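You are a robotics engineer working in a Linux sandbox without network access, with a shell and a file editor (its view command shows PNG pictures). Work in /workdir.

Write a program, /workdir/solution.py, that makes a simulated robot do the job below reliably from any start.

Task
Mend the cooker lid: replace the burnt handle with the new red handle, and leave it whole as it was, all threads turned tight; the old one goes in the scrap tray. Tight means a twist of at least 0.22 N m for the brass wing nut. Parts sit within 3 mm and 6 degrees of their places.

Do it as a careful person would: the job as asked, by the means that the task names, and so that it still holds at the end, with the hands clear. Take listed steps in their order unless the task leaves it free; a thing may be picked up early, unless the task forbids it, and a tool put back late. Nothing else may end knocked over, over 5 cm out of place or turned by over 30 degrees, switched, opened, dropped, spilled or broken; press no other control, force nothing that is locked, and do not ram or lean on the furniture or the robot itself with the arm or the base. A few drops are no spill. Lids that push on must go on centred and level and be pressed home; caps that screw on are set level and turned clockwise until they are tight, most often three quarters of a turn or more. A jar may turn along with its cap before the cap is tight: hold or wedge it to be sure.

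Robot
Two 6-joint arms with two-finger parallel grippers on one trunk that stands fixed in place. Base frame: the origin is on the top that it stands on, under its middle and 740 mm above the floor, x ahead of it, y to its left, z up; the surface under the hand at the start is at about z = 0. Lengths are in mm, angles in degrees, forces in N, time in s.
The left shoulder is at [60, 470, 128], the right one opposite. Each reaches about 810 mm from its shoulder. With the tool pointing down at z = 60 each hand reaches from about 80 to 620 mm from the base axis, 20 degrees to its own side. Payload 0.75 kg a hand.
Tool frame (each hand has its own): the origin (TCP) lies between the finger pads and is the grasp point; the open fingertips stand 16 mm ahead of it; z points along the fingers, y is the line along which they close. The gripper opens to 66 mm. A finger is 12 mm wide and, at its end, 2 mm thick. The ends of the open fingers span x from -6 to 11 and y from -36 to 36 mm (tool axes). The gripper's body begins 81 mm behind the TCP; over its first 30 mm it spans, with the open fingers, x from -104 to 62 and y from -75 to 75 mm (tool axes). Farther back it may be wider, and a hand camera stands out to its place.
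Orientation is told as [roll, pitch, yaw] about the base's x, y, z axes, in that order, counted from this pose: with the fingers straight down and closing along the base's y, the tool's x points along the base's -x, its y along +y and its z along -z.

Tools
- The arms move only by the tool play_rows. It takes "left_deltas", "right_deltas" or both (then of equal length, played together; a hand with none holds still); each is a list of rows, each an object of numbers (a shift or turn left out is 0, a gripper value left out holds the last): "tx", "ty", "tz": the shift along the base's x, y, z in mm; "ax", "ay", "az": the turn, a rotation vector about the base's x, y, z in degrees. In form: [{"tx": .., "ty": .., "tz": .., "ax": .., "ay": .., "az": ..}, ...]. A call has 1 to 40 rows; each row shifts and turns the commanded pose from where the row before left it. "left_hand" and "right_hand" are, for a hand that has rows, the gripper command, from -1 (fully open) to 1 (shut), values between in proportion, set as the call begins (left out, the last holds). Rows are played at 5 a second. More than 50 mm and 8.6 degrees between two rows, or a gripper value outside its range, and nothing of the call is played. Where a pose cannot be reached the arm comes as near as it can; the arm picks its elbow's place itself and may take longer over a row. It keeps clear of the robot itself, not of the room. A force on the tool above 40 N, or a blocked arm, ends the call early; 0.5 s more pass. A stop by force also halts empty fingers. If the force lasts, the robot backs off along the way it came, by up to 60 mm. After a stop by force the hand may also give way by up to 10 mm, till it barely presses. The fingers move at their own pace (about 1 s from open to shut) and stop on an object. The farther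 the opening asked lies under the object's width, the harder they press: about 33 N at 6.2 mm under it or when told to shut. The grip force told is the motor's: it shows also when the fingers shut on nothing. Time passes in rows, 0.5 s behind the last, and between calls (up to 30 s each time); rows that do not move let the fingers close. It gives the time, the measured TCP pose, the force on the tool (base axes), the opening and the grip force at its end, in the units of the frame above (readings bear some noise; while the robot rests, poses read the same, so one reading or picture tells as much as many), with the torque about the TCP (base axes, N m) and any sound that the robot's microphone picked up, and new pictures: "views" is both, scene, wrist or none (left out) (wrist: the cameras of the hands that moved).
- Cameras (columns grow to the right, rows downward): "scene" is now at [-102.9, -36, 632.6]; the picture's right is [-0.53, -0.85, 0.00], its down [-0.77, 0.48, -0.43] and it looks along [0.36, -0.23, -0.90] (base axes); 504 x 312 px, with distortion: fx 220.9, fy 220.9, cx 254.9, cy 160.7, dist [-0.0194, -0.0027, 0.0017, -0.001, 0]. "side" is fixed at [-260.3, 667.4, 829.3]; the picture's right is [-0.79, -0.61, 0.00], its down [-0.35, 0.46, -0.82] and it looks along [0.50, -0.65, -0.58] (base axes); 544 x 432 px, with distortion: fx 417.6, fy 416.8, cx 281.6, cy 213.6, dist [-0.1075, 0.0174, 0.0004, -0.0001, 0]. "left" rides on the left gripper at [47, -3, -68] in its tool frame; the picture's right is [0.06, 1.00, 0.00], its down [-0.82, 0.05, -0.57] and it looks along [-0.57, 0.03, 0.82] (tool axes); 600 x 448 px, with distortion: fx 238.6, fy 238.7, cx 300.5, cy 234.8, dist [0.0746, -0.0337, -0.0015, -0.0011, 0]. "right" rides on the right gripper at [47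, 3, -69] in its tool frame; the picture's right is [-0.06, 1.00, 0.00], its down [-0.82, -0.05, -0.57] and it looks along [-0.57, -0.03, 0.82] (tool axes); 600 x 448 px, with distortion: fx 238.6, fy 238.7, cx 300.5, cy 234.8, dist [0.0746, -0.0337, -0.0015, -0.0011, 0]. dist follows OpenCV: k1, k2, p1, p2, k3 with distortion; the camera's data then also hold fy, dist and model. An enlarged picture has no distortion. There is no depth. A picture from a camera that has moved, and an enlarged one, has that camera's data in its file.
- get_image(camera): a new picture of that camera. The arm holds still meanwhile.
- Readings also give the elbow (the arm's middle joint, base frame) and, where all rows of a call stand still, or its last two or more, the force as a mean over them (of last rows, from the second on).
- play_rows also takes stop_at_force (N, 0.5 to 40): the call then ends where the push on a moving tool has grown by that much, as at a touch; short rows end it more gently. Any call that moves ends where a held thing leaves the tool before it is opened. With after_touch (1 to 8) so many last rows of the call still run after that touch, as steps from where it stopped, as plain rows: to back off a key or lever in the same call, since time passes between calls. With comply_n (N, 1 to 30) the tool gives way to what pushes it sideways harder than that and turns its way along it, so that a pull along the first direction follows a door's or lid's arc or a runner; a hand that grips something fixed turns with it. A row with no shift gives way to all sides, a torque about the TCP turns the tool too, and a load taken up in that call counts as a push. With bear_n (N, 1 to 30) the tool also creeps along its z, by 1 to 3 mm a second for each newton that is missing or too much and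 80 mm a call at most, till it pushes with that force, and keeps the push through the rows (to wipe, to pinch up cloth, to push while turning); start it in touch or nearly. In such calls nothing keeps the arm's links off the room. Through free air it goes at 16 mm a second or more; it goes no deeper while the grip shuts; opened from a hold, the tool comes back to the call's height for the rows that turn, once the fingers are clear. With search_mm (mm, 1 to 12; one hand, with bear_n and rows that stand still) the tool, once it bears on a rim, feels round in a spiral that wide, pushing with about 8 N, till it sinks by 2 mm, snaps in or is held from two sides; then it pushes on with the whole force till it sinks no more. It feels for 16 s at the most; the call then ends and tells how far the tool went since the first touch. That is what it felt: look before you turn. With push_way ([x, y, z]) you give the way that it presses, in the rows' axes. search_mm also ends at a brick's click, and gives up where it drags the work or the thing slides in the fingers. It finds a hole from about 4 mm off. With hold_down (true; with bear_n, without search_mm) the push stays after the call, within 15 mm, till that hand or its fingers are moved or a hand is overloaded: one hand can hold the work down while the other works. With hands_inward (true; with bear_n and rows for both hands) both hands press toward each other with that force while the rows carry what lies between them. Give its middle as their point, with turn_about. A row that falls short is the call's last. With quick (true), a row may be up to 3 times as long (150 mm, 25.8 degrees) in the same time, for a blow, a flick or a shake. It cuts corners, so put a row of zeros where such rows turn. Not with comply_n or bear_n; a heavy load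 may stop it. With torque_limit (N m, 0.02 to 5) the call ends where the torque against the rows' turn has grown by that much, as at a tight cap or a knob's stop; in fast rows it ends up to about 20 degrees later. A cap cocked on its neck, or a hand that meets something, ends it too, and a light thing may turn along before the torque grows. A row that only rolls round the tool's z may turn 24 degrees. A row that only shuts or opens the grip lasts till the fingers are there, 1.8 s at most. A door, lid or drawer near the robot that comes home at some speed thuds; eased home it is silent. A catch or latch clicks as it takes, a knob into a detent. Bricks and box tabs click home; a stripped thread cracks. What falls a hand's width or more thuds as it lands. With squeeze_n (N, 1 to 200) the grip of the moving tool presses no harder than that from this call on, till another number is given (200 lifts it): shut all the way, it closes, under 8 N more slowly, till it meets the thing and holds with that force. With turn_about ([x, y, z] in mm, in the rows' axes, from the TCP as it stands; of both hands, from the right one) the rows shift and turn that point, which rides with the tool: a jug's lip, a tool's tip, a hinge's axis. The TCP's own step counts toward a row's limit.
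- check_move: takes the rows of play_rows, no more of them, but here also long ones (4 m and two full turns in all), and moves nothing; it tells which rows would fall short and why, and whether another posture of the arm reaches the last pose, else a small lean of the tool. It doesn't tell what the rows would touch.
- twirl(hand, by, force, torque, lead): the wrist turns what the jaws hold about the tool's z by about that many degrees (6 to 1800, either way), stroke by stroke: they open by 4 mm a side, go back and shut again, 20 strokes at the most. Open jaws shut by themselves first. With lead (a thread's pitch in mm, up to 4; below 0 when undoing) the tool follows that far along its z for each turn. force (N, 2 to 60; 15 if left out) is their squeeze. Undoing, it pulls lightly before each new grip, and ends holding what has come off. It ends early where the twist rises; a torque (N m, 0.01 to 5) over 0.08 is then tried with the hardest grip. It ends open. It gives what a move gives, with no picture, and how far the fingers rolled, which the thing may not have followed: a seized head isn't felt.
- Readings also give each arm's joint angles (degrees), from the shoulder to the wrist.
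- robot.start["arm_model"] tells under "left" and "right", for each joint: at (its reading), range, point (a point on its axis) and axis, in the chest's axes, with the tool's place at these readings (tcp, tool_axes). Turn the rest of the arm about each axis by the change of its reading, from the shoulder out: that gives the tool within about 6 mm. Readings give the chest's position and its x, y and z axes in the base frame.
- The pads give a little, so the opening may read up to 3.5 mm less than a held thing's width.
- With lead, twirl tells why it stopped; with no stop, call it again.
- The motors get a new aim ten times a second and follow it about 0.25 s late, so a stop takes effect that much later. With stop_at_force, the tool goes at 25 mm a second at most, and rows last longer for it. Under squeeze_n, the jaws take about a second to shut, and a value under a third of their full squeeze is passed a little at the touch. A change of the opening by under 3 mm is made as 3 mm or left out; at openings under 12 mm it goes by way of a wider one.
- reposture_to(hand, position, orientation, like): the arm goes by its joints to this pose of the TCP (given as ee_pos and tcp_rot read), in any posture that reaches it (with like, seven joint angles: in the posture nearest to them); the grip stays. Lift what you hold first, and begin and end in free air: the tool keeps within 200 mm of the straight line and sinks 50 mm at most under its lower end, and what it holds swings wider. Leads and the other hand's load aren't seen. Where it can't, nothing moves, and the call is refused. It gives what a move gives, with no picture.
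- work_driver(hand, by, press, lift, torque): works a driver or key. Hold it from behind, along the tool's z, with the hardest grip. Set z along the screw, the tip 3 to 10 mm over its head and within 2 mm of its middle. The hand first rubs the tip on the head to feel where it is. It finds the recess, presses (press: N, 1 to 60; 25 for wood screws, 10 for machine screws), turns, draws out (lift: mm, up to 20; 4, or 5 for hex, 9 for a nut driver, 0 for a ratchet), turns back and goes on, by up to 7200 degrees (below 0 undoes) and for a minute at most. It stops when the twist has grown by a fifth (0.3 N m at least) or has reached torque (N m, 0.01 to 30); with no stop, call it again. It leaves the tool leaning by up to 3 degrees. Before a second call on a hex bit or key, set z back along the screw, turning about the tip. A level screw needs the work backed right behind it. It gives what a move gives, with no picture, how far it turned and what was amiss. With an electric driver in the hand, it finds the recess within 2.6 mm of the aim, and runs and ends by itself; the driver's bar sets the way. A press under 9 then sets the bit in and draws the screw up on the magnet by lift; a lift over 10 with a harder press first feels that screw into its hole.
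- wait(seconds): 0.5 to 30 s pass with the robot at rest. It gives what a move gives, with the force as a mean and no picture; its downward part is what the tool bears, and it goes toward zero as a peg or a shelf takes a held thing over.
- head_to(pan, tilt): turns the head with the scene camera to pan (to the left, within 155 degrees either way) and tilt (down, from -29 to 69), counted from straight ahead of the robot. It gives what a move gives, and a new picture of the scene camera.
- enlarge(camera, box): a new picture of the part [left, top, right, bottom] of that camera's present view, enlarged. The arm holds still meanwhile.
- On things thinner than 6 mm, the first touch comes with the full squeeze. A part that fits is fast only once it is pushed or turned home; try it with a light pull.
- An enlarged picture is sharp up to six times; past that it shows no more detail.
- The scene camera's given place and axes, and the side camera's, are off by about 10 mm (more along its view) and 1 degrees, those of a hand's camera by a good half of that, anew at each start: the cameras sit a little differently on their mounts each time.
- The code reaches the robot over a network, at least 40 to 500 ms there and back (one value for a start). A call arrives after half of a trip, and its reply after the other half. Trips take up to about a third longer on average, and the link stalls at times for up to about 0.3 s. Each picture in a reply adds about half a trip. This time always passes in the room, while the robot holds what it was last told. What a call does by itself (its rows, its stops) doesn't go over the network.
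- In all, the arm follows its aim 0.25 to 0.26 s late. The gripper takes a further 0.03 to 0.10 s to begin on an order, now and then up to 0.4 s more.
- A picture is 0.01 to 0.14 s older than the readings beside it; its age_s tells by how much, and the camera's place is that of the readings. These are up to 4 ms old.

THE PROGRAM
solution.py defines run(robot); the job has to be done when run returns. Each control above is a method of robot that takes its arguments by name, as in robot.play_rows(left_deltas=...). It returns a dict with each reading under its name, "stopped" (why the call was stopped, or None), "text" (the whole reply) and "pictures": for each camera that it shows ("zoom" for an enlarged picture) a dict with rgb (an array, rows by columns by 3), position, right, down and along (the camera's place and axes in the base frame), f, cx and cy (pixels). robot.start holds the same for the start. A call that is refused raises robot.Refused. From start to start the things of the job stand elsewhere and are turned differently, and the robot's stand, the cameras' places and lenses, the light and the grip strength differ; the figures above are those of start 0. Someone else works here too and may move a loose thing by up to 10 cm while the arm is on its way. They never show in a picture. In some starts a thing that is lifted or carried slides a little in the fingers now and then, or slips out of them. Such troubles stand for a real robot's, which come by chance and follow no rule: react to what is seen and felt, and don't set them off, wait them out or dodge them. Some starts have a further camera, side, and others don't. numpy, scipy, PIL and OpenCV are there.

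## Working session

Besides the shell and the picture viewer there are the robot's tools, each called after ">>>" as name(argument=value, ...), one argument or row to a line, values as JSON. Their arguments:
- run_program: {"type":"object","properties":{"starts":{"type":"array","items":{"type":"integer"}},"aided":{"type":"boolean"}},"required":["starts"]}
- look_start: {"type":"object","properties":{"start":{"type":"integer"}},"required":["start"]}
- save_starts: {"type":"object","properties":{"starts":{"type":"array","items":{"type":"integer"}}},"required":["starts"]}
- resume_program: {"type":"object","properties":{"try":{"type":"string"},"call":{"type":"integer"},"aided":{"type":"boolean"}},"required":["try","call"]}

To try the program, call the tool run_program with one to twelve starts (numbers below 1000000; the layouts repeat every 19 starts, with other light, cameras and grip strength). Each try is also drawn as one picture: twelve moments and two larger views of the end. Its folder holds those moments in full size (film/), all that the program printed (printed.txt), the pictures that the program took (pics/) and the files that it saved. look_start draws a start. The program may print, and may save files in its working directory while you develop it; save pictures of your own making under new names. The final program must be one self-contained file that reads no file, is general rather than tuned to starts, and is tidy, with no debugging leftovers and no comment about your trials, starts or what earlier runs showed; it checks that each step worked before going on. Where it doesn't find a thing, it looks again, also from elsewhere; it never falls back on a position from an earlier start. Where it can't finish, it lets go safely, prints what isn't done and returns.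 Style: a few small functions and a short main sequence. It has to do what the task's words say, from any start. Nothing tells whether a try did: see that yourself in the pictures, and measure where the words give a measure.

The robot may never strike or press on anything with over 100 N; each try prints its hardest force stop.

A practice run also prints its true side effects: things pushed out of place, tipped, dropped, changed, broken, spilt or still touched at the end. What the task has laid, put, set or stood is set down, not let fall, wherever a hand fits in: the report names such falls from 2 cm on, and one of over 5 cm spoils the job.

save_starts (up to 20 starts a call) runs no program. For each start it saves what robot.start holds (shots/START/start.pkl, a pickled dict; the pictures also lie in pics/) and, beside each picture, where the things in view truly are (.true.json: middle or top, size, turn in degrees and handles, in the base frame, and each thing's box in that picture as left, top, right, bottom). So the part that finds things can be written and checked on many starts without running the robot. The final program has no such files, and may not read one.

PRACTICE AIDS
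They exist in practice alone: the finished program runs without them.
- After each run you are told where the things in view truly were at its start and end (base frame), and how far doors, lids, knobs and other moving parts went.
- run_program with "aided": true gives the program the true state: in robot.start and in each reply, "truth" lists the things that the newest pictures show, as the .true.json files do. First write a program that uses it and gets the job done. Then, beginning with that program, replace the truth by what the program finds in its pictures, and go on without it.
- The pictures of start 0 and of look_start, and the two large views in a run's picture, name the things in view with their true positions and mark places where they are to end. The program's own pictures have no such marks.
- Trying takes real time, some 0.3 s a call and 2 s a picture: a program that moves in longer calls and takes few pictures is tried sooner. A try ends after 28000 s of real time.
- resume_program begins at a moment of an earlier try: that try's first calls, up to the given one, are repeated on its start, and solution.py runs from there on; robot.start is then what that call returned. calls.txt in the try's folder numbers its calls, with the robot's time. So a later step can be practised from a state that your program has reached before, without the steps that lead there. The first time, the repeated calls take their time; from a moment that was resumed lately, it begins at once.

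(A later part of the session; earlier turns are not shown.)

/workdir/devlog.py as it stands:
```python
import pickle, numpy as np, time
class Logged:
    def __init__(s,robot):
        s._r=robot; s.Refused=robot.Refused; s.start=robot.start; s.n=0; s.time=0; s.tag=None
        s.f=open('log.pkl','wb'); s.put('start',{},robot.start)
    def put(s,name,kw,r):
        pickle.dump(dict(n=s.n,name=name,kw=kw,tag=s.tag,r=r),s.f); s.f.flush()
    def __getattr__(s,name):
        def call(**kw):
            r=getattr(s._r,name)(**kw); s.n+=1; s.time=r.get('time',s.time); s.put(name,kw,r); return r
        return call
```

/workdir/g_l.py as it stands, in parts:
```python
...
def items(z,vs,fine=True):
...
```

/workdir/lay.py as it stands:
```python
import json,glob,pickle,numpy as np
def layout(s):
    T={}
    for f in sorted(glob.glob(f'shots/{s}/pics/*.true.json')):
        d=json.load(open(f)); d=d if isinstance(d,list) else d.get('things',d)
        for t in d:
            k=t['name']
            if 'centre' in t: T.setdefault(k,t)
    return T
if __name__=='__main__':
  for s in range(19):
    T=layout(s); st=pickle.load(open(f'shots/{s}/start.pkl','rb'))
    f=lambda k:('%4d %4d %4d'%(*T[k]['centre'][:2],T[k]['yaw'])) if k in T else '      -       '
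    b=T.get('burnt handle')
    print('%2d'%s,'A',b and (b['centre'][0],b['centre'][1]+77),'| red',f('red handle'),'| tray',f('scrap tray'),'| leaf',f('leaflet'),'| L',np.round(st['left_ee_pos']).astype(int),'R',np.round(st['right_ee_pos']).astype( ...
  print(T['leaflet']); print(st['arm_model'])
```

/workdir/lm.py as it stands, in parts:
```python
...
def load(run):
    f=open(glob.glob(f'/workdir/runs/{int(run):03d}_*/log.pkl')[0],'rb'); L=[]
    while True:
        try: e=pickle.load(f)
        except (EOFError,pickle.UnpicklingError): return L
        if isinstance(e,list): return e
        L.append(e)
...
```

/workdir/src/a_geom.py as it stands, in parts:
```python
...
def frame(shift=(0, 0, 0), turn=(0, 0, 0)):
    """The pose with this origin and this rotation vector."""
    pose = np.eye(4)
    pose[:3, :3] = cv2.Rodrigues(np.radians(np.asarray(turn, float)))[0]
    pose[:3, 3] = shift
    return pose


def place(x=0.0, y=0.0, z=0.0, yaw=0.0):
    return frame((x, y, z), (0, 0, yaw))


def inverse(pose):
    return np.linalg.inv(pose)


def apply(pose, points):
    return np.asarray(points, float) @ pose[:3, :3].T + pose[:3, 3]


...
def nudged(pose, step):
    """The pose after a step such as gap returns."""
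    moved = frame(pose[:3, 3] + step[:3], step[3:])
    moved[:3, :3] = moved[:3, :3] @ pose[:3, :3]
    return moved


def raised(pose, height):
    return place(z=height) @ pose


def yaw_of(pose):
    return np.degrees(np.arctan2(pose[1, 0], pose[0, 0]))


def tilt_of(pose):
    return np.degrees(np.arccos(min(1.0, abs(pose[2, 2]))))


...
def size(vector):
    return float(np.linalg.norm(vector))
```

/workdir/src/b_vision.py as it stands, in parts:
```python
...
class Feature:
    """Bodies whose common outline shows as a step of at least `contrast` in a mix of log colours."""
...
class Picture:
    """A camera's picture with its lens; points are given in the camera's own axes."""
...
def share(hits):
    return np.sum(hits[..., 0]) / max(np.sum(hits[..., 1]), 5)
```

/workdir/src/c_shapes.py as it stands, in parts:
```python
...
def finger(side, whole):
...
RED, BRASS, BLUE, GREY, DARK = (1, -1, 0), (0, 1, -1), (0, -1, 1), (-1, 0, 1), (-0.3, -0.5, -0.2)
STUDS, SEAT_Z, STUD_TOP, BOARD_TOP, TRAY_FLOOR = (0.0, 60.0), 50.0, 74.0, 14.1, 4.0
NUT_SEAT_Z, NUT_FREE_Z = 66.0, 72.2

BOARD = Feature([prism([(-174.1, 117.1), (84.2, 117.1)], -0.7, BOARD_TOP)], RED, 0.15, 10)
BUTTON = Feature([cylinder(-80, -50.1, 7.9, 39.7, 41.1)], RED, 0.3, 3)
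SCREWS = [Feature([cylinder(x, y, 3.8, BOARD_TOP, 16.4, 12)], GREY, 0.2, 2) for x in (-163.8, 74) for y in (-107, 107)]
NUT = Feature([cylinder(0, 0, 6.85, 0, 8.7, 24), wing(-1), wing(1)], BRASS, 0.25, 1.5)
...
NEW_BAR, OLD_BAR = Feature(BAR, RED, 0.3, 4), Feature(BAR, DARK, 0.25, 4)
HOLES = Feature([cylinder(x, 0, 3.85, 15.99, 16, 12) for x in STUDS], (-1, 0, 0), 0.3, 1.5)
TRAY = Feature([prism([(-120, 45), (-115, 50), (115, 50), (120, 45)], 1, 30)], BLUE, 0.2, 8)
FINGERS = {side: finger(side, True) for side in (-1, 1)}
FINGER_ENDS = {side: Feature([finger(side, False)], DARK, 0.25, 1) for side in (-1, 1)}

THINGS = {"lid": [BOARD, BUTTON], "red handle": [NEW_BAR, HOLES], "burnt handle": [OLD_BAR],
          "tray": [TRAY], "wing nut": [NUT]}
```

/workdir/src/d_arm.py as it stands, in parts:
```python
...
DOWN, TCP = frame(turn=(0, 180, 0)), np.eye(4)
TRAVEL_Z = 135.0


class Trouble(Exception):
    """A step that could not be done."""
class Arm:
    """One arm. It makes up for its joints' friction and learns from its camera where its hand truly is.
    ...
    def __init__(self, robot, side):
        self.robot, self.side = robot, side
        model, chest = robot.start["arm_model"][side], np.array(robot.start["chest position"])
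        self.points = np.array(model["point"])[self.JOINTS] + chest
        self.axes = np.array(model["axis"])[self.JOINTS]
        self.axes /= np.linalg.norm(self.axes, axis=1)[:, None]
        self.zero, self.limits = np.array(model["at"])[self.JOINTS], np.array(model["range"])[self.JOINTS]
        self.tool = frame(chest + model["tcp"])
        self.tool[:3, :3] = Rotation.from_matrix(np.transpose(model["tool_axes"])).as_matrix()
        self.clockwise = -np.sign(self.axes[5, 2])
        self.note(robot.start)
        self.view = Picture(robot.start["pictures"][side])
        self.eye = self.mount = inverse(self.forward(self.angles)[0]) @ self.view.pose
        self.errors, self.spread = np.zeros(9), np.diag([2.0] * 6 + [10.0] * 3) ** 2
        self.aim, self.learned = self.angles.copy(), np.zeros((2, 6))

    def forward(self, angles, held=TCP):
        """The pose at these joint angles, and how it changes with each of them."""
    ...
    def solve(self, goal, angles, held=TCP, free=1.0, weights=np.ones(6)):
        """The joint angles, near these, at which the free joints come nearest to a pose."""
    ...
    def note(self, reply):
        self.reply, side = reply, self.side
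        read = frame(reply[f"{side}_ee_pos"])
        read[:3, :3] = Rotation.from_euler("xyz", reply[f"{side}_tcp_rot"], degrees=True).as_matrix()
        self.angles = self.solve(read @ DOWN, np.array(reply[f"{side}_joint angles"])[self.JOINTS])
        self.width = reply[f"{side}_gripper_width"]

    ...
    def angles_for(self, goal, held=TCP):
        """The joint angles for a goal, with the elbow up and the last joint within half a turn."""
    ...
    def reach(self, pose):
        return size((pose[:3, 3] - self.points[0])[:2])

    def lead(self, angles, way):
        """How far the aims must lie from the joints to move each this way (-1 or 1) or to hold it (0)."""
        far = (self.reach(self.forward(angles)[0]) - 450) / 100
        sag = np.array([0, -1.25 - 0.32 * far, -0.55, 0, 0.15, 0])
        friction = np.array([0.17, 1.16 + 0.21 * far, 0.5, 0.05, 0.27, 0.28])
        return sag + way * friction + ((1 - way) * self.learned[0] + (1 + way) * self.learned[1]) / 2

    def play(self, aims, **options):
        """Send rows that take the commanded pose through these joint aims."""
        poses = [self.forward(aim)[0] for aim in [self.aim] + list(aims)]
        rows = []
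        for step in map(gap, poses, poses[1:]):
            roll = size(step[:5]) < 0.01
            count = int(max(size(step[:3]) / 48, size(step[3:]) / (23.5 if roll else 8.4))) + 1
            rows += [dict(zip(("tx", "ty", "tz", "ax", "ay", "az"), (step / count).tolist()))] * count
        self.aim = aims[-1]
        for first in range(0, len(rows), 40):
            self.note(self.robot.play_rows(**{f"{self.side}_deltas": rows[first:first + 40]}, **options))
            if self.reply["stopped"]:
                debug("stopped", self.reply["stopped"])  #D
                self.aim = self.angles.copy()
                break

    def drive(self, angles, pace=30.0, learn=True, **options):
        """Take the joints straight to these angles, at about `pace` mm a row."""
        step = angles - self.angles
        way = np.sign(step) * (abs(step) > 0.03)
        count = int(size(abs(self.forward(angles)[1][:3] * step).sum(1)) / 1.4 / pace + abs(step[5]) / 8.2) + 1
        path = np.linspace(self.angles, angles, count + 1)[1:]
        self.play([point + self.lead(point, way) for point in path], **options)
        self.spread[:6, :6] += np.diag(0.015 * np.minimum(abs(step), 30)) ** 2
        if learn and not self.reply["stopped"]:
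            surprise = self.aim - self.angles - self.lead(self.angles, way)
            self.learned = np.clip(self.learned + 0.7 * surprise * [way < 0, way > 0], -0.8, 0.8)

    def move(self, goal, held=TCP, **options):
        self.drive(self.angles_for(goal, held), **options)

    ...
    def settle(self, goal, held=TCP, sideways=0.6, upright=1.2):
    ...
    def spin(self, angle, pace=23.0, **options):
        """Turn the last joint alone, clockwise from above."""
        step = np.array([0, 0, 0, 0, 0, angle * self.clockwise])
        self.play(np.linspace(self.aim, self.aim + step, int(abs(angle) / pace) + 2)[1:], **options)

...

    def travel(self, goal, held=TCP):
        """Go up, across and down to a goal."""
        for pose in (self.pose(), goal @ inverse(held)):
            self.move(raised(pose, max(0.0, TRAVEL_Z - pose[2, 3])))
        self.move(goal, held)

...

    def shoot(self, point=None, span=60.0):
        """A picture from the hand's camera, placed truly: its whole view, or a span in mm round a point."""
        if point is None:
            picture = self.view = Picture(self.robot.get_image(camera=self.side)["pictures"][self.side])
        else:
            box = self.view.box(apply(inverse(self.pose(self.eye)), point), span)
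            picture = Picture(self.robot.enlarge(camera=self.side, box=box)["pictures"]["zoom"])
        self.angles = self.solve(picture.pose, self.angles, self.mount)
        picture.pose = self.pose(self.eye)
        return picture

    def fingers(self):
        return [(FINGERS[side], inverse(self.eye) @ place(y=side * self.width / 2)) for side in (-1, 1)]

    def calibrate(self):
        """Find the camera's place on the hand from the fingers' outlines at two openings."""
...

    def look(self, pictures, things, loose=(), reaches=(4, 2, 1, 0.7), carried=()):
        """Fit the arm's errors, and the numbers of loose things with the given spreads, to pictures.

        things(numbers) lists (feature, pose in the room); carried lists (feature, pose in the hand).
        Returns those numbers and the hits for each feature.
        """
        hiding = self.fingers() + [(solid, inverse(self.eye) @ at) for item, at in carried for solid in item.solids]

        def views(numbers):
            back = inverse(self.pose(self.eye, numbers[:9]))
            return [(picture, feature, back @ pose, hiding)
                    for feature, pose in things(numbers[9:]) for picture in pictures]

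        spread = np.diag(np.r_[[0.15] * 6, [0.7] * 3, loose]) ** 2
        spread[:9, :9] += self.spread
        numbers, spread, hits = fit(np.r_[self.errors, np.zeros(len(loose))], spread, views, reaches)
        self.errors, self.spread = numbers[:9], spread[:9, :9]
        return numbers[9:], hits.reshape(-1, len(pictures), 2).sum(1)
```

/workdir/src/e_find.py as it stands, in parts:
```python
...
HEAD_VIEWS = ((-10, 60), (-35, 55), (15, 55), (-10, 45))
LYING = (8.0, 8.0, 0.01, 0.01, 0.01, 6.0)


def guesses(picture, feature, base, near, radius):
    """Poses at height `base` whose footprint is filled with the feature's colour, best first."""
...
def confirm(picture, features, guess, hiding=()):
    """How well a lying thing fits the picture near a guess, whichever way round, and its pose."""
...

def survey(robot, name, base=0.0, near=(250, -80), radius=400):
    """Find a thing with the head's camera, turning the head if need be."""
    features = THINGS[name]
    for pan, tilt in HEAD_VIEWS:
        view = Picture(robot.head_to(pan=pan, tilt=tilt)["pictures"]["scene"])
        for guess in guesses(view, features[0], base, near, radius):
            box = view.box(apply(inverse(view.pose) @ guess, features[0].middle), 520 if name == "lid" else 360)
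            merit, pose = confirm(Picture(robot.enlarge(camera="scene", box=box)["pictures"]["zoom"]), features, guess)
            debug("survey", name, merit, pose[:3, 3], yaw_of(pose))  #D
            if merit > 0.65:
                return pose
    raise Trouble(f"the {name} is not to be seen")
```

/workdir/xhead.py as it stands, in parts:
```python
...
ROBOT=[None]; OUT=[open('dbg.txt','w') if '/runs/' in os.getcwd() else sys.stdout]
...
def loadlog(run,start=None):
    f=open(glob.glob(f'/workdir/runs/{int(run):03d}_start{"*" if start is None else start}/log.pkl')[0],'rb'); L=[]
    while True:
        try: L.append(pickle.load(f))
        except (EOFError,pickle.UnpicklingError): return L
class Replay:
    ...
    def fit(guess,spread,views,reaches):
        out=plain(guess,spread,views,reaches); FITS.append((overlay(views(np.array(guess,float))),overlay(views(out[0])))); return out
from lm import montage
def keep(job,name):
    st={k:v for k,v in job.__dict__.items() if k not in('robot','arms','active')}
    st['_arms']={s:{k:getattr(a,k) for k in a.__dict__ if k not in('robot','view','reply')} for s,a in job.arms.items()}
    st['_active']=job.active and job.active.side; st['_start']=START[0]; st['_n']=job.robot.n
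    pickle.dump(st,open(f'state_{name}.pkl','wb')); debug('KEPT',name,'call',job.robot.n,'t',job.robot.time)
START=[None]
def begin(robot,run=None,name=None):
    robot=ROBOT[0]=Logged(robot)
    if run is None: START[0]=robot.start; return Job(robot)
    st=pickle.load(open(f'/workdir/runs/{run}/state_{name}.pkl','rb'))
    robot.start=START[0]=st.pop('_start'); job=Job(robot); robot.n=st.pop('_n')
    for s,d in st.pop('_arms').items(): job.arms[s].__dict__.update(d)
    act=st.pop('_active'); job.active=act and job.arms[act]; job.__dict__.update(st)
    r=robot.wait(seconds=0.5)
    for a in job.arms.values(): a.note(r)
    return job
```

```bash
cd /workdir; ls runs/017_start7 runs/017_start7/film | head -40; python3 lay.py | head -20 | cut -c1-110; tail -12 runs/017_start7/dbg.txt | cut -c1-200
```

```text
runs/017_start7:
calls.txt
dbg.txt
film
film.png
log.pkl
pics
printed.txt
solution.py
state_A.pkl
state_B.pkl

runs/017_start7/film:
00_0s.png
01_29s.png
02_57s.png
03_89s.png
04_116s.png
05_145s.png
06_192s.png
07_249s.png
08_317s.png
09_409s.png
10_507s.png
11_630s.png
 0 A (250.0, -75.0) | red   64 -147  -57 | tray  331 -407  -81 | leaf       -        | L [395 470 204] R [ 286
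 1 A (350.0, -75.0) | red  135 -194 -180 | tray  349 -359  -16 | leaf       -        | L [396 470 204] R [ 271
 2 A (350.0, 75.0) | red  104 -109  108 | tray  342 -209  120 | leaf  632   60  -96 | L [329 131 244] R [ 324 
 3 A (250.0, 25.0) | red   74 -169  -38 | tray  340 -245   78 | leaf  523  151  -90 | L [290  12 243] R [ 309 
 4 A (300.0, 125.0) | red   46 -197 -133 | tray  345 -180  -85 | leaf  546   61  -91 | L [325 142 244] R [ 332
 5 A (300.0, 25.0) | red  143 -200  -58 | tray  411 -313 -112 | leaf  584  225  -90 | L [352  47 242] R [ 399 
 6 A (250.0, 175.0) | red  177  -31 -133 | tray  150 -213 -161 | leaf  504  158  -84 | L [308 284 286] R [350 
 7 A (350.0, 175.0) | red  148  -13   55 | tray  479  -93  -99 | leaf  621  276 -100 | L [300 189 280] R [350 
 8 A (300.0, 125.0) | red  144 -191   -1 | tray  448 -193  -74 | leaf  618  184  -86 | L [324 145 245] R [ 330
 9 A (250.0, 25.0) | red  100 -204  132 | tray  356 -215  -88 | leaf  558  171  -97 | L [396 470 274] R [ 334 
10 A (300.0, 75.0) | red  153 -161  110 | tray  359 -256  -86 | leaf  538   41  -90 | L [338 106 244] R [ 348 
11 A (350.0, 175.0) | red  165 -136  135 | tray  455 -165  -63 | leaf  636  262  -98 | L [347 234 244] R [348 
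12 A (350.0, -25.0) | red  105 -186  125 | tray  451 -318  -85 | leaf       -        | L [396 470 274] R [ 357
13 A (300.0, 75.0) | red  205 -239    5 | tray  439 -268  -89 | leaf  555  146  -86 | L [287  46 280] R [ 294 
14 A (350.0, 75.0) | red   39 -148  -17 | tray  356 -182   75 | leaf  588  261  -85 | L [331 128 273] R [ 313 
15 A (350.0, -25.0) | red  109 -238 -101 | tray  335 -297   96 | leaf  636  135  -87 | L [396 470 240] R [ 374
16 A (350.0, 25.0) | red  143 -164  110 | tray  293 -283  -84 | leaf  624   30  -96 | L [285  57 265] R [ 352 
17 A (300.0, 75.0) | red  229 -234   54 | tray  449 -236 -103 | leaf  556  139  -94 | L [342  92 242] R [ 364 
18 A (350.0, 175.0) | red  191 -185  -87 | tray  415  -77  -55 | leaf  642  338  -84 | L [352 226 245] R [348 
{'name': 'leaflet', 'centre': [642.0, 338.0, 133.0], 'size': [420.0, 193.0, 265.0], 'yaw': -84.0, 'tilt': 0, '
#283 settled 2 [ 0.42 -0.73 -2.41 -0.92 -0.79  0.39]
#286 sight wing nut hand moved [-0.25  0.46  0.4  -0.09 -0.13  0.04] thing [0.   0.   0.51 0.   0.   0.21] [[136, 156], [33, 40], [0, 0], [0, 0], [0, 0], [11, 14], [14, 14]]
#294 settled 7 [ 1.76 -0.95 -3.83 -1.47 -1.7   0.12]
#295 gripped nut at 73.13 width 34.2 [0.06 3.13 5.5  2.17 2.07 0.02]
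#296 turned -181.71 73.63 [1.48 2.31 1.4 ] [7.4, -6.3, 0.3] [-0.05, -0.01, 0.01]
#298 in hand wing nut 34.2 [ 1.4   0.78  1.34  2.74  6.02 -0.46] [[61, 66]]
#302 sight None hand moved [ 0.44 -3.79  0.25 -0.18 -0.2  -0.13] thing [] [[21, 23], [0, 0], [0, 0], [7, 7], [0, 0], [0, 0]]
#303 in hand wing nut 34.2 [-0.3   0.18  0.77  0.06  0.52  0.21] [[57, 64]]
#306 settled 2 [ 1.49  0.99 -0.43  0.27 -0.43 -0.2 ]
#309 sight wing nut hand moved [ 0.34  0.73 -1.24  0.01  0.13  0.14] thing [ 2.54  2.85  1.08  0.44 -1.09 -0.02] [[144, 156], [23, 25], [0, 0], [0, 0], [9, 14], [0, 0], [0, 0]]
#309 stood [446.25 301.64  13.77] 0.2
#310 KEPT A call 310 t 630.1
```

View /workdir/start0/pics/000_side.png

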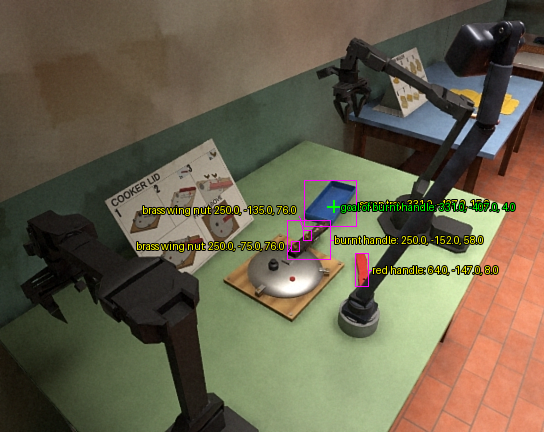

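```bash
cd /workdir; cat > t4.py <<'E'
exec(open('/workdir/xhead.py').read())
for st in (0,16,7):
    L=loadlog(17,st)
    print(st,L[0]['r']['arm_model']['right']['range'] if st==0 else '')
    for i,e in enumerate(L):
        r=e['r']
        if r.get('stopped'):
            side='left' if 'left_deltas' in e['kw'] else 'right'
            print(e['n'],r['stopped'][:70])
            for f in L[i-1:i+5]:
                q=f['r']
                rows=f['kw'].get(side+'_deltas',[])
                print('   ',f['n'],f['name'],len(rows),np.sum([[w['tx'],w['ty'],w['tz']] for w in rows],0) if rows else '',q.get(side+'_ee_pos'),q.get(side+'_wrist_force'),q.get('time'))
E
python3 t4.py
```

```text
0 [[-175.0, 175.0], [-104.0, 70.0], [0.0, 0.0], [2.0, 178.0], [-175.0, 175.0], [-105.0, 126.0], [-175.0, 175.0]]
233 stopped in row 7 (right hand): the held thing left the tool; the comma
    232 play_rows 36 [-0.14 -0.09 -0.01] [248.5, -69.9, 89.3] [-2.0, 1.0, 6.8] 429.6
    233 play_rows 7 [-1.64 -0.02 36.66] [246.7, -70.5, 113.7] [0.3, 0.2, -2.2] 431.6
    234 enlarge 0  None None None
    235 play_rows 2 [-0.15 -0.85 10.25] [246.7, -70.9, 114.2] [2.9, 5.5, 1.5] 432.9
    236 play_rows 1 [ 0.09  0.19 28.83] [246.5, -71.6, 139.0] [0.1, -0.6, -1.9] 433.7
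    237 play_rows 23 [  5.53   5.22 -18.84] [251.6, -66.9, 136.1] [-1.0, -4.2, -1.2] 439.0
537 stopped in row 4 (right hand): the held thing left the tool; the comma
    536 play_rows 1 [  0.69  -0.57 -15.64] [249.5, -71.0, 98.5] [-1.8, -4.7, -1.5] 806.4
    537 play_rows 5 [ 0.61 -0.73 18.34] [247.8, -69.9, 106.3] [-1.6, -1.3, -2.9] 807.6
    538 play_rows 24 [-0.07 -0.2   0.02] [247.8, -70.5, 110.4] [-0.8, -2.2, -0.8] 813.0
    539 play_rows 7 [ 0.67  1.13 54.62] [248.2, -68.5, 146.3] [-0.3, 0.5, -1.6] 815.1
    540 enlarge 0  None None None
    541 play_rows 2 [-0.42  0.29 -0.96] [248.4, -68.1, 158.3] [0.0, -3.6, -1.9] 816.4
16 
259 stopped in row 7 (left hand): the held thing left the tool; the comman
    258 play_rows 36 [-0.02  0.05 -0.  ] [350.3, 26.8, 90.3] [-2.2, 6.0, -0.3] 438.6
    259 play_rows 7 [ 1.84  1.97 41.34] [350.9, 24.5, 119.7] [-0.8, 0.1, -1.8] 440.6
    260 enlarge 0  None None None
    261 play_rows 2 [-0.03  0.15 16.77] [351.2, 23.8, 123.4] [3.9, -7.0, 0.4] 441.8
    262 play_rows 1 [ 1.13 -2.14 29.86] [352.9, 20.8, 149.8] [0.5, -0.8, -2.2] 442.6
    263 play_rows 23 [ -4.29  -0.81 -27.45] [348.3, 23.7, 144.7] [-4.0, 6.6, -3.0] 447.9
7 
273 stopped in row 7 (left hand): the held thing left the tool; the comman
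    272 play_rows 36 [0.04 0.17 0.01] [351.9, 175.5, 93.3] [-1.7, 4.3, 2.2] 570.6
    273 play_rows 7 [ 3.38  0.01 37.87] [353.0, 173.7, 120.9] [-0.7, -0.2, -1.8] 572.9
    274 enlarge 0  None None None
    275 play_rows 2 [ 1.29 -0.26 11.98] [353.4, 173.3, 123.6] [0.9, -2.3, -0.8] 575.0
    276 play_rows 1 [ 2.7  -3.75 25.13] [357.6, 168.5, 145.6] [-0.5, 0.6, -3.1] 576.3
    277 play_rows 23 [ -6.32   5.85 -22.81] [350.6, 177.6, 137.7] [-2.3, 3.0, -1.1] 581.9
```

```bash
cd /workdir; cp -r src src_017; python3 - <<'E'
import re
p='src/c_shapes.py'; s=open(p).read()
i=s.index('THINGS = {')
s=s[:i]+'''
class Part:
    """A thing of the job: its outlines, the spot and span for a close look, and where it was last seen."""

    def __init__(self, name, features, focus, span):
        self.name, self.features, self.focus, self.span = name, features, focus, span
        self.pose = self.held = None

'''
s=s.replace("BOARD = Feature","BOARD = Feature",1)
open(p,'w').write(s.replace('FINGER_ENDS = {side: Feature([finger(side, False)], DARK, 0.25, 1) for side in (-1, 1)}\n','FINGER_ENDS = {side: Feature([finger(side, False)], DARK, 0.25, 1) for side in (-1, 1)}\n'))

p='src/d_arm.py'; s=open(p).read()
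s=s.replace('''        self.aim, self.learned = self.angles.copy(), np.zeros((2, 6))
''','''        self.aim, self.learned, self.anchored = self.angles.copy(), np.zeros((2, 6)), False
        self.load, self.landmarks = None, []
''')
s=s.replace('''                self.aim = self.angles.copy()
                break
''','''                self.aim, self.anchored = self.angles + self.lead(self.angles, 0), False
                break

    def anchor(self, aim):
        """Go to a joint aim outright: only this tells where the commanded pose is after a stop."""
        pose = self.forward(aim)[0] @ DOWN
        turn = Rotation.from_matrix(pose[:3, :3]).as_euler("xyz", degrees=True)
        self.note(self.robot.reposture_to(hand=self.side, position=pose[:3, 3].tolist(), orientation=turn.tolist(),
                                          like=np.insert(aim, 2, 0).tolist()))
        self.aim, self.anchored = aim, True
''')
s=s.replace('if learn and not self.reply["stopped"]:','if learn and self.anchored:')
a=s.index('    def travel(self'); b=s.index('    def shoot(self')
s=s[:a]+'''    def rise(self):
        """Go straight up to the height for travel."""
        if self.pose()[2, 3] < TRAVEL_Z - 10:
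            self.drive(self.solve(raised(self.forward(self.angles)[0], TRAVEL_Z - self.pose()[2, 3]), self.angles))
        if not self.anchored:
            self.anchor(self.angles + self.lead(self.angles, 0))

    def travel(self, goal, held=TCP):
        """Go up, across and down to a goal."""
        self.rise()
        self.move(raised(goal, max(0.0, TRAVEL_Z - (goal @ inverse(held))[2, 3])), held)
        self.move(goal, held)

    def park(self):
        """Go out of the way, to the arm's own side."""
        self.rise()
        spot = frame((300, np.sign(self.points[0, 1]) * 520, 230)) @ DOWN
        self.anchor(self.solve(spot, np.array([0.0, 0, 90, 0, 90, 0])))

'''+s[b:]
a=s.index('    def look(self')
s=s[:a]+'''    def look(self, pictures, things, loose=(), reaches=CLOSE, shift=(0, 0)):
        """Fit the arm's errors, and the numbers of a loose thing with the given spreads, to pictures.

        things(numbers) lists (feature, pose in the room). Returns all numbers, their covariance
        and the hits for each of those features, then for each landmark.
        """
        hiding = self.fingers()
        if self.load:
            hiding += [(solid, inverse(self.eye) @ self.load.held) for solid in self.load.features[0].solids]

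        def views(numbers):
            back = inverse(self.pose(self.eye, numbers[:9]))
            return [(picture, feature, back @ pose, hiding)
                    for feature, pose in things(numbers[9:]) + self.landmarks for picture in pictures]

        spread = np.diag(np.r_[[0.15] * 6, [0.7] * 3, loose]) ** 2
        spread[:9, :9] += self.spread
        guess = np.r_[self.errors + np.r_[np.zeros(6), shift, 0], np.zeros(len(loose))]
        numbers, spread, hits = fit(guess, spread, views, reaches)
        return numbers, spread, hits.reshape(-1, len(pictures), 2).sum(1)

    def believe(self, numbers, spread):
        self.errors, self.spread = numbers[:9], spread[:9, :9]

'''
s=s.replace("TRAVEL_Z = 135.0\n","TRAVEL_Z = 135.0\nCLOSE, NEAR, FAR = (4, 3, 2, 1, 0.7), (9, 7, 4, 2, 1, 0.7), (18, 14, 10, 7, 4, 2, 1)\n")
open(p,'w').write(s)

p='src/e_find.py'; s=open(p).read()
a=s.index('def survey(')
s=s[:a]+'''def survey(robot, part):
    """Find a part on the table with the head's camera, turning the head if need be."""
    for pan, tilt in HEAD_VIEWS:
        view = Picture(robot.head_to(pan=pan, tilt=tilt)["pictures"]["scene"])
        for guess in guesses(view, part.features[0], 0.0, (250, -80), 400):
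            box = view.box(apply(inverse(view.pose) @ guess, part.features[0].middle), 360 + 160 * (part.name == "lid"))
            merit, pose = confirm(Picture(robot.enlarge(camera="scene", box=box)["pictures"]["zoom"]), part.features, guess)
            debug("survey", part.name, merit, pose[:3, 3], yaw_of(pose))  #D
            if merit > 0.65:
                part.pose = pose
                return
    raise Trouble(f"the {part.name} is not to be seen")


def overlook(arm, point, height, short):
    """Hold the hand over a point, short of it by so much or more, and pointing at it."""
    bearing = np.degrees(np.arctan2(*(point - arm.points[0])[1::-1]))
    short = max(short, arm.reach(frame(point)) - 450)
    lean = -np.degrees(np.arctan2(short, height))
    arm.travel(place(*point, bearing) @ frame((-short, 0, height), (0, lean, 0)) @ DOWN)


def lock_on(arm, lid):
    """Point a hand at the lid and teach it where the lid is."""
    arm.landmarks = [(feature, lid.pose) for feature in lid.features + SCREWS]
    for height, short in ((200, 0), (160, 40), (240, 80)):
        overlook(arm, apply(lid.pose, BOARD.middle), height, short)
        pictures = [arm.shoot()]
        for shift in sorted(product((0, -22, 22, -44, 44), repeat=2), key=size):
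            numbers, spread, hits = arm.look(pictures, lambda _: [], reaches=FAR, shift=shift)
            debug("lock on", shift, hits.tolist(), numbers)  #D
            if share(hits) > 0.65:
                return arm.believe(numbers, spread)
    raise Trouble(f"the {arm.side} hand's camera does not find the lid")


def locate(arm, part):
    """Find a part on the table with the hand's camera, near the place where it was last seen."""
    middle = apply(part.pose, part.features[0].middle)
    for height, short in ((190, 0), (240, 50)):
        overlook(arm, middle, height, short)
        view = arm.shoot()
        for guess in guesses(view, part.features[0], 0.0, middle, 160):
            merit, pose = confirm(view, part.features, guess, arm.fingers())
            debug("locate", part.name, merit, pose[:3, 3], yaw_of(pose))  #D
            if merit > 0.55:
                part.pose = pose
                return
    raise Trouble(f"the {arm.side} hand's camera does not find the {part.name}")


def bearings(arm, focus=None):
    """Refresh where the hand is from the landmarks, with a close look at a point if one is given."""
    pictures = [arm.shoot()] + ([] if focus is None else [arm.shoot(focus, 70)])
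    before = arm.pose()  #D
    numbers, spread, hits = arm.look(pictures, lambda _: [])
    if share(hits) > 0.5:
        arm.believe(numbers, spread)
    debug("bearings: hand moved", gap(before, arm.pose()), hits.tolist())  #D


def sight(arm, part, spreads, reaches=CLOSE, yaws=(0,)):
    """Measure a part where it should be, and the hand's own place with it."""
    pictures = [arm.shoot(), arm.shoot(apply(part.pose, part.focus), part.span)]
    before = arm.pose()  #D
    for yaw in yaws:
        guess = part.pose @ place(yaw=yaw)
        numbers, spread, hits = arm.look(
            pictures, lambda step: [(feature, nudged(guess, step)) for feature in part.features], spreads, reaches)
        debug("sight", part.name, "hand moved", gap(before, arm.pose(errors=numbers[:9]))[:3], "thing", numbers[9:], hits.tolist())  #D
        if share(hits[:len(part.features)]) > 0.55:
            part.pose = nudged(guess, numbers[9:])
            return arm.believe(numbers, spread)
    raise Trouble(f"the {part.name} is not where it should be")


def in_hand(arm, spreads):
    """Measure how the hand holds its load."""
    part = arm.load
    pictures = [arm.shoot(), arm.shoot(apply(arm.pose(part.held), part.focus), part.span)]

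    def slid(step):
        return nudged(TCP, step) @ part.held

    def views(step):
        return [(picture, feature, inverse(arm.eye) @ slid(step), arm.fingers())
                for picture in pictures for feature in part.features]

    step, _, hits = fit(np.zeros(6), np.diag(spreads) ** 2, views, NEAR)
    debug("in hand", part.name, arm.width, step, hits.tolist())  #D
    if share(hits) < 0.5 or arm.width < 20:
        raise Trouble(f"the {part.name} is not in the hand as it should be")
    part.held = slid(step)


'''
s=s.replace('LYING = (8.0, 8.0, 0.01, 0.01, 0.01, 6.0)\n','''LYING, FIXED, ON_STUD = (8, 8, 0.01, 0.01, 0.01, 6), (0.01,) * 6, (0.01, 0.01, 1.5, 0.01, 0.01, 20)
FREE, GRIPPED = (3, 3, 2, 4, 4, 5), (3, 0.5, 2, 2, 8, 2)
''')
open(p,'w').write(s)
E
cat > src/f_task.py <<'E'
# ---------------------------------------------------------------- gripping and setting down

OPENING = 46.0


def approach(arm, part, grip, spreads):
    """Bring the open fingers round a part, looking at it on the way."""
    arm.travel(raised(part.pose @ grip, 32))
    arm.grip(OPENING)
    sight(arm, part, spreads, NEAR)
    arm.settle(raised(part.pose @ grip, 32), sideways=1.5, upright=6)
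    arm.move(raised(part.pose @ grip, 2), pace=10)


def grasp(arm, part, grip, spreads):
    """Look at a part between the open fingers, centre on it and shut them."""
    sight(arm, part, spreads)
    arm.settle(part.pose @ grip, sideways=0.8, upright=1.8)
    arm.grip(0)
    debug("gripped", part.name, part.pose[2, 3], "width", arm.width, gap(part.pose @ grip, arm.pose()))  #D
    if arm.width < 20:
        raise Trouble(f"the fingers miss the {part.name}")
    arm.load, part.held = part, inverse(arm.pose()) @ part.pose


def lift(arm, height):
    arm.move(raised(arm.pose(), height), pace=4)
    in_hand(arm, GRIPPED)


def release(arm):
    arm.load.pose = arm.pose(arm.load.held)
    arm.grip(OPENING)
    arm.load = None


def set_down(arm, spot):
    """Take the load to a spot, lower it until it stands and let go."""
    part = arm.load
    arm.travel(raised(spot, 30), part.held)
    in_hand(arm, GRIPPED)
    bearings(arm)
    arm.move(raised(spot, 3), part.held, pace=10)
    arm.settle(raised(spot, -0.5), part.held, sideways=3, upright=0.8)
    release(arm)
    sight(arm, part, FREE)
    debug("set down", part.name, part.pose[:3, 3], yaw_of(part.pose), tilt_of(part.pose))  #D
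    arm.move(raised(arm.pose(), 50), pace=15)


# ---------------------------------------------------------------- the wing nuts

NUT_GRIP = frame((0, 0.5, 20.5), (0, 0, 90)) @ DOWN


def facing(arm, pose, grip, last_joint):
    """A half-turn-symmetric thing's pose, the way round that puts the last joint nearest to an angle."""
    return min((pose, pose @ place(yaw=180)),
               key=lambda way: abs(arm.angles_for(way @ grip)[5] * arm.clockwise - last_joint))


def wind_back(arm, nut, turned):
    """Let go after a stroke and turn back by half a turn."""
    arm.grip(OPENING)
    arm.load, nut.pose = None, nut.pose @ place(z=-turned / 360, yaw=180 - turned)
    arm.spin(-np.sign(turned) * 180)


def unscrew(arm, nut):
    """Turn a nut off its stud, half a turn at a time, and lift it."""
    nut.pose = facing(arm, nut.pose, NUT_GRIP, 80)
    approach(arm, nut, NUT_GRIP, ON_STUD)
    height = max(NUT_SEAT_Z, nut.pose[2, 3] - 1.5)
    while True:
        grasp(arm, nut, NUT_GRIP, ON_STUD)
        turned = -90 - arm.angles[5] * arm.clockwise
        height -= turned / 360
        if height > NUT_FREE_Z + 0.05:
            break
        arm.spin(turned)
        wind_back(arm, nut, turned)
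    arm.spin(turned - 75)
    nut.pose = nut.pose @ place(z=0.5, yaw=75 - turned)
    lift(arm, 25)


def corner_for(arm, lid, taken):
    """The free corner of the board that this arm reaches best, as a nut's pose."""
    spots = [lid @ place(BOARD.middle[0] + x * 99, y * 78, BOARD_TOP, -54 * x * y) for x in (-1, 1) for y in (-1, 1)]
    spot = min((spot for spot in spots if all(size(gap(spot, nut)[:3]) > 60 for nut in taken)),
               key=lambda spot: abs(arm.reach(spot) - 350))
    return facing(arm, spot, NUT_GRIP, arm.angles[5] * arm.clockwise)


# ---------------------------------------------------------------- the handles

OPEN_SPACE = frame((230, -260, 190)) @ DOWN


def handle_grip(along, lean):
    """The tool's pose on a handle, leaning to its far end, with the camera looking at the holes."""
    return frame((along, 0, 2), (0, lean, 0)) @ place(-8.4, 0, 16, 180) @ DOWN


def best_grip(arm, poses):
    """The grip nearest to upright and to the middle that serves a handle at all these poses."""
    def cost(choice):
        total = abs(choice[0] - 75) / 30 + choice[1] / 10
        for pose in poses:
            tool = pose @ handle_grip(*choice)
            elbow = arm.angles_for(raised(tool, TRAVEL_Z - tool[2, 3]))[2]
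            total += max(0, 45 - elbow) / 3 + max(0, 160 - size(tool[:2, 3])) / 5
        return total

    choice = min(product(range(45, 151, 15), range(0, 26, 5)), key=cost)
    debug("grip", choice, cost(choice))  #D
    return handle_grip(*choice)


def pick_handle(arm, handle, goal, spreads):
    """Grip a handle so that it can be taken to a goal, and lift it."""
    grip = best_grip(arm, [handle.pose, goal])
    last_joint = arm.angles_for(handle.pose @ grip)[5] * arm.clockwise
    skew = frame(grip[:3, 3]) @ place(yaw=last_joint - np.clip(last_joint, -166, 166)) @ frame(-grip[:3, 3])
    approach(arm, handle, skew @ grip, spreads)
    grasp(arm, handle, skew @ grip, spreads)
    handle.held = inverse(skew @ grip) @ skew @ grip @ handle.held if tilt_of(skew) > 1 else handle.held
    handle.held = handle.held @ skew
    lift(arm, 36)


def swing_round(arm, goal):
    """Turn the load for a goal where there is room for it."""
    arm.rise()
    angles = arm.angles_for(OPEN_SPACE)
    for angles[5] in (arm.angles[5], arm.angles_for(goal, arm.load.held)[5]):
        arm.drive(angles)


def bed_in(arm, tray):
    """The pose for a handle in the middle of the tray, with its far end toward the arm."""
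    ways = [tray.pose @ place(z=TRAY_FLOOR, yaw=yaw) @ place(-OLD_BAR.middle[0]) for yaw in (0, 180)]
    return max(ways, key=arm.reach)


# ---------------------------------------------------------------- the job


class Job:
    def __init__(self, robot):
        self.robot, self.arms = robot, {side: Arm(robot, side) for side in ("right", "left")}
        self.active = None
        self.lid = Part("lid", [BOARD, BUTTON], BOARD.middle, 400)
        self.tray = Part("scrap tray", [TRAY], TRAY.middle, 300)
        self.old = Part("burnt handle", [OLD_BAR], (50, 0, 8), 180)
        self.new = Part("red handle", [NEW_BAR, HOLES], (30, 0, 16), 110)
        self.nuts = {stud: Part("wing nut", [NUT], NUT.middle, 55) for stud in STUDS}

    def arm_for(self, pose):
        """The arm nearer to a pose, ready for work, with the other out of its way."""
        return self.use(min(self.arms.values(), key=lambda arm: arm.reach(pose)))

    def use(self, arm):
        if self.active not in (None, arm):
            self.active.park()
        if self.active is not arm:
            arm.park()
        self.active = arm
        if not arm.landmarks:
            arm.calibrate()
            lock_on(arm, self.lid)
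        return arm

    def look_around(self):
        for arm in self.arms.values():
            arm.park()
        for part in (self.lid, self.tray, self.new):
            survey(self.robot, part)
        self.old.pose = self.lid.pose @ place(z=SEAT_Z)
        for stud, nut in self.nuts.items():
            nut.pose = self.lid.pose @ place(stud, 0, NUT_SEAT_Z)

    def take_off(self, stud):
        nut = self.nuts[stud]
        arm = self.arm_for(nut.pose)
        unscrew(arm, nut)
        set_down(arm, corner_for(arm, self.lid.pose, [other.pose for other in self.nuts.values()]))

    def scrap(self):
        arm = self.use(self.arms["right"])
        locate(arm, self.tray)
        sight(arm, self.tray, LYING)
        bed = bed_in(arm, self.tray)
        pick_handle(arm, self.old, bed, FIXED)
        set_down(arm, bed)

    def fetch(self):
        arm, seat = self.use(self.arms["right"]), self.lid.pose @ place(z=SEAT_Z)
        locate(arm, self.new)
        pick_handle(arm, self.new, seat, LYING)
        swing_round(arm, seat)
        arm.travel(seat @ place(0, 35, 32), self.new.held)
        in_hand(arm, GRIPPED)
        bearings(arm, apply(seat, (30, 0, 12)))
E
sed -i '/handle.held = inverse(skew @ grip) @ skew/d' src/f_task.py
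python3 - <<'E'
p='/workdir/xhead.py'; s=open(p).read()
a=s.index('def keep(')
s=s[:a]+'''def keep(job,name):
    feats={id(v):k for k,v in globals().items() if isinstance(v,Feature)}
    parts=lambda j:dict(lid=j.lid,tray=j.tray,old=j.old,new=j.new,a=j.nuts[0],b=j.nuts[60])
    P=parts(job)
    st=dict(parts={k:{a:v for a,v in p.__dict__.items() if a not in('name','features','focus','span')} for k,p in P.items()})
    st['arms']={s:{k:getattr(a,k) for k in a.__dict__ if k not in('robot','view','reply','load','landmarks')} for s,a in job.arms.items()}
    st['load']={s:[k for k,p in P.items() if p is a.load] for s,a in job.arms.items()}
    st['locked']={s:bool(a.landmarks) for s,a in job.arms.items()}
    st['active']=job.active and job.active.side; st['start']=START[0]; st['n']=job.robot.n
    pickle.dump(st,open(f'state_{name}.pkl','wb')); debug('KEPT',name,'call',job.robot.n,'t',job.robot.time)
START=[None]
def restore(robot,run,name):
    st=pickle.load(open(f'/workdir/runs/{run}/state_{name}.pkl','rb'))
    robot.start=START[0]=st['start']; job=Job(robot); robot.n=st['n']
    P=dict(lid=job.lid,tray=job.tray,old=job.old,new=job.new,a=job.nuts[0],b=job.nuts[60])
    for k,d in st['parts'].items(): P[k].__dict__.update(d)
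    for s,a in job.arms.items():
        a.__dict__.update(st['arms'][s]); a.load=P[st['load'][s][0]] if st['load'][s] else None
        if st['locked'][s]: a.landmarks=[(f,job.lid.pose) for f in job.lid.features+SCREWS]
    job.active=st['active'] and job.arms[st['active']]
    return job
def begin(robot,run=None,name=None):
    robot=ROBOT[0]=Logged(robot)
    if run is None: START[0]=robot.start; return Job(robot)
    job=restore(robot,run,name)
    r=robot.wait(seconds=0.5)
    for a in job.arms.values(): a.note(r)
    return job
'''
open(p,'w').write(s)
E
cat > solution.py <<'E'
exec(open('/workdir/xhead.py').read())
def run(robot):
    job=begin(robot); job.look_around()
    job.take_off(60); keep(job,'B')
    job.take_off(0); keep(job,'A')
    job.scrap(); keep(job,'S')
    job.fetch(); keep(job,'F')
E
cat > t5.py <<'E'
exec(open('/workdir/xhead.py').read())
from lay import layout
debug=lambda *a:None
for s in range(19):
    T=layout(s); st=pickle.load(open(f'shots/{s}/start.pkl','rb'))
    class R: start=st
    job=Job(R); arm=job.arms['right']
    b=T['burnt handle']; seat=place(b['centre'][0],b['centre'][1]+77,50,-90)
    r=T['red handle']; red=place(*r['centre'][:2],0,r['yaw'])@place(-77)
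    t=T['scrap tray']; job.tray.pose=place(*t['centre'][:2],0,t['yaw']); bed=bed_in(arm,job.tray)
    out=[]
    for poses in ((seat,bed),(red,seat)):
        g=best_grip(arm,poses); out+=['|',round(g[0,3]),round(tilt_of(g))]+[arm.angles_for(p@g)[[2,3,4,5]].round().astype(int).tolist() for p in poses]
    # clearance from mast when swinging
    a0=arm.angles_for(raised(red@g,115)); a1=arm.angles_for(OPEN_SPACE); a1[5]=a0[5]
    pts=np.array([(x,y,8) for x in np.linspace(-18,171,10) for y in (-15,15)]); body=np.array([(x,y,-81) for x in(-104,0,62) for y in (-75,0,75)])
    cl=[(np.linalg.norm(apply(arm.forward(a,inverse(g))[0],pts)[:,:2],axis=1).min(),np.linalg.norm(apply(arm.forward(a)[0],body)[:,:2],axis=1).min()) for a in np.linspace(a0,a1,15)]
    a2=arm.angles_for(raised(seat@g,65)); a1[5]=a2[5]
    lo=min(apply(arm.forward(a,inverse(g))[0],pts)[:,2].min()-8 for a in np.linspace(a1,a2,15))
    print(s,*out,np.min(cl,0).round(),round(lo))
E
python3 t5.py
```

```text
0 | 67 0 [107, 0, 62, -30] [133, 0, 47, -84] | 82 0 [125, 0, 48, -34] [111, 0, 61, -31] [64. 64.] 115
1 | 67 0 [92, 0, 67, -41] [125, 0, 49, 36] | 67 0 [131, 0, 46, 73] [92, 0, 67, -41] [184. 145.] 115
2 | 68 5 [56, 3, 78, -33] [110, 6, 53, -82] | 68 5 [113, -2, 56, 157] [56, 3, 78, -33] [65. 77.] 115
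3 | 67 0 [84, 0, 70, -24] [114, 0, 52, -38] | 67 0 [127, 0, 47, -53] [84, 0, 70, -24] [99. 50.] 115
4 | 71 15 [62, 7, 65, -29] [111, 17, 45, -66] | 71 15 [141, -21, 36, 70] [62, 7, 65, -29] [154.  97.] 115
5 | 67 0 [76, 0, 73, -29] [108, 0, 55, -43] | 67 0 [131, 0, 46, -47] [76, 0, 73, -29] [150. 132.] 115
6 | 73 20 [59, 8, 61, -23] [142, -30, 38, 87] | 73 20 [107, -18, 37, 45] [59, 8, 61, -23] [136.  77.] 115
7 | 104 25 [59, 15, 58, -38] [84, 25, 48, -62] | 89 25 [56, 8, 98, -161] [52, 15, 61, -36] [114.  60.] 115
8 | 71 15 [62, 7, 65, -29] [89, 17, 59, -84] | 71 15 [128, 17, 54, -125] [62, 7, 65, -29] [181. 129.] 115
9 | 67 0 [84, 0, 70, -24] [107, 0, 55, -50] | 67 0 [137, 0, 45, 128] [84, 0, 70, -24] [133. 167.] 115
10 | 67 0 [59, 0, 80, -27] [112, 0, 53, -57] | 67 0 [126, 0, 48, 142] [59, 0, 80, -27] [132. 153.] 115
11 | 104 25 [59, 15, 58, -38] [81, 27, 67, -104] | 104 25 [103, -19, 71, 141] [59, 15, 58, -38] [119.  97.] 115
12 | 67 0 [81, 0, 71, -37] [100, 0, 58, -72] | 67 0 [133, 0, 46, 134] [81, 0, 71, -37] [119. 162.] 115
13 | 67 0 [59, 0, 80, -27] [97, 0, 59, -62] | 67 0 [136, 0, 45, -125] [59, 0, 80, -27] [257. 194.] 115
14 | 68 5 [56, 3, 78, -33] [104, 3, 52, -33] | 97 0 [126, 0, 48, -73] [60, 0, 80, -33] [103.  51.] 115
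15 | 67 0 [81, 0, 71, -37] [122, 0, 50, -62] | 67 0 [140, 0, 45, -1] [81, 0, 71, -37] [181. 125.] 115
16 | 67 0 [67, 0, 77, -34] [128, 0, 48, -56] | 67 0 [127, 0, 47, 144] [67, 0, 77, -34] [126. 151.] 115
17 | 67 0 [59, 0, 80, -27] [89, 0, 62, -45] | 67 0 [133, 0, 46, -180] [59, 0, 80, -27] [308. 248.] 115
18 | 104 25 [59, 15, 58, -38] [72, 27, 70, -99] | 104 25 [146, 40, 26, -75] [59, 15, 58, -38] [194. 194.] 115
```

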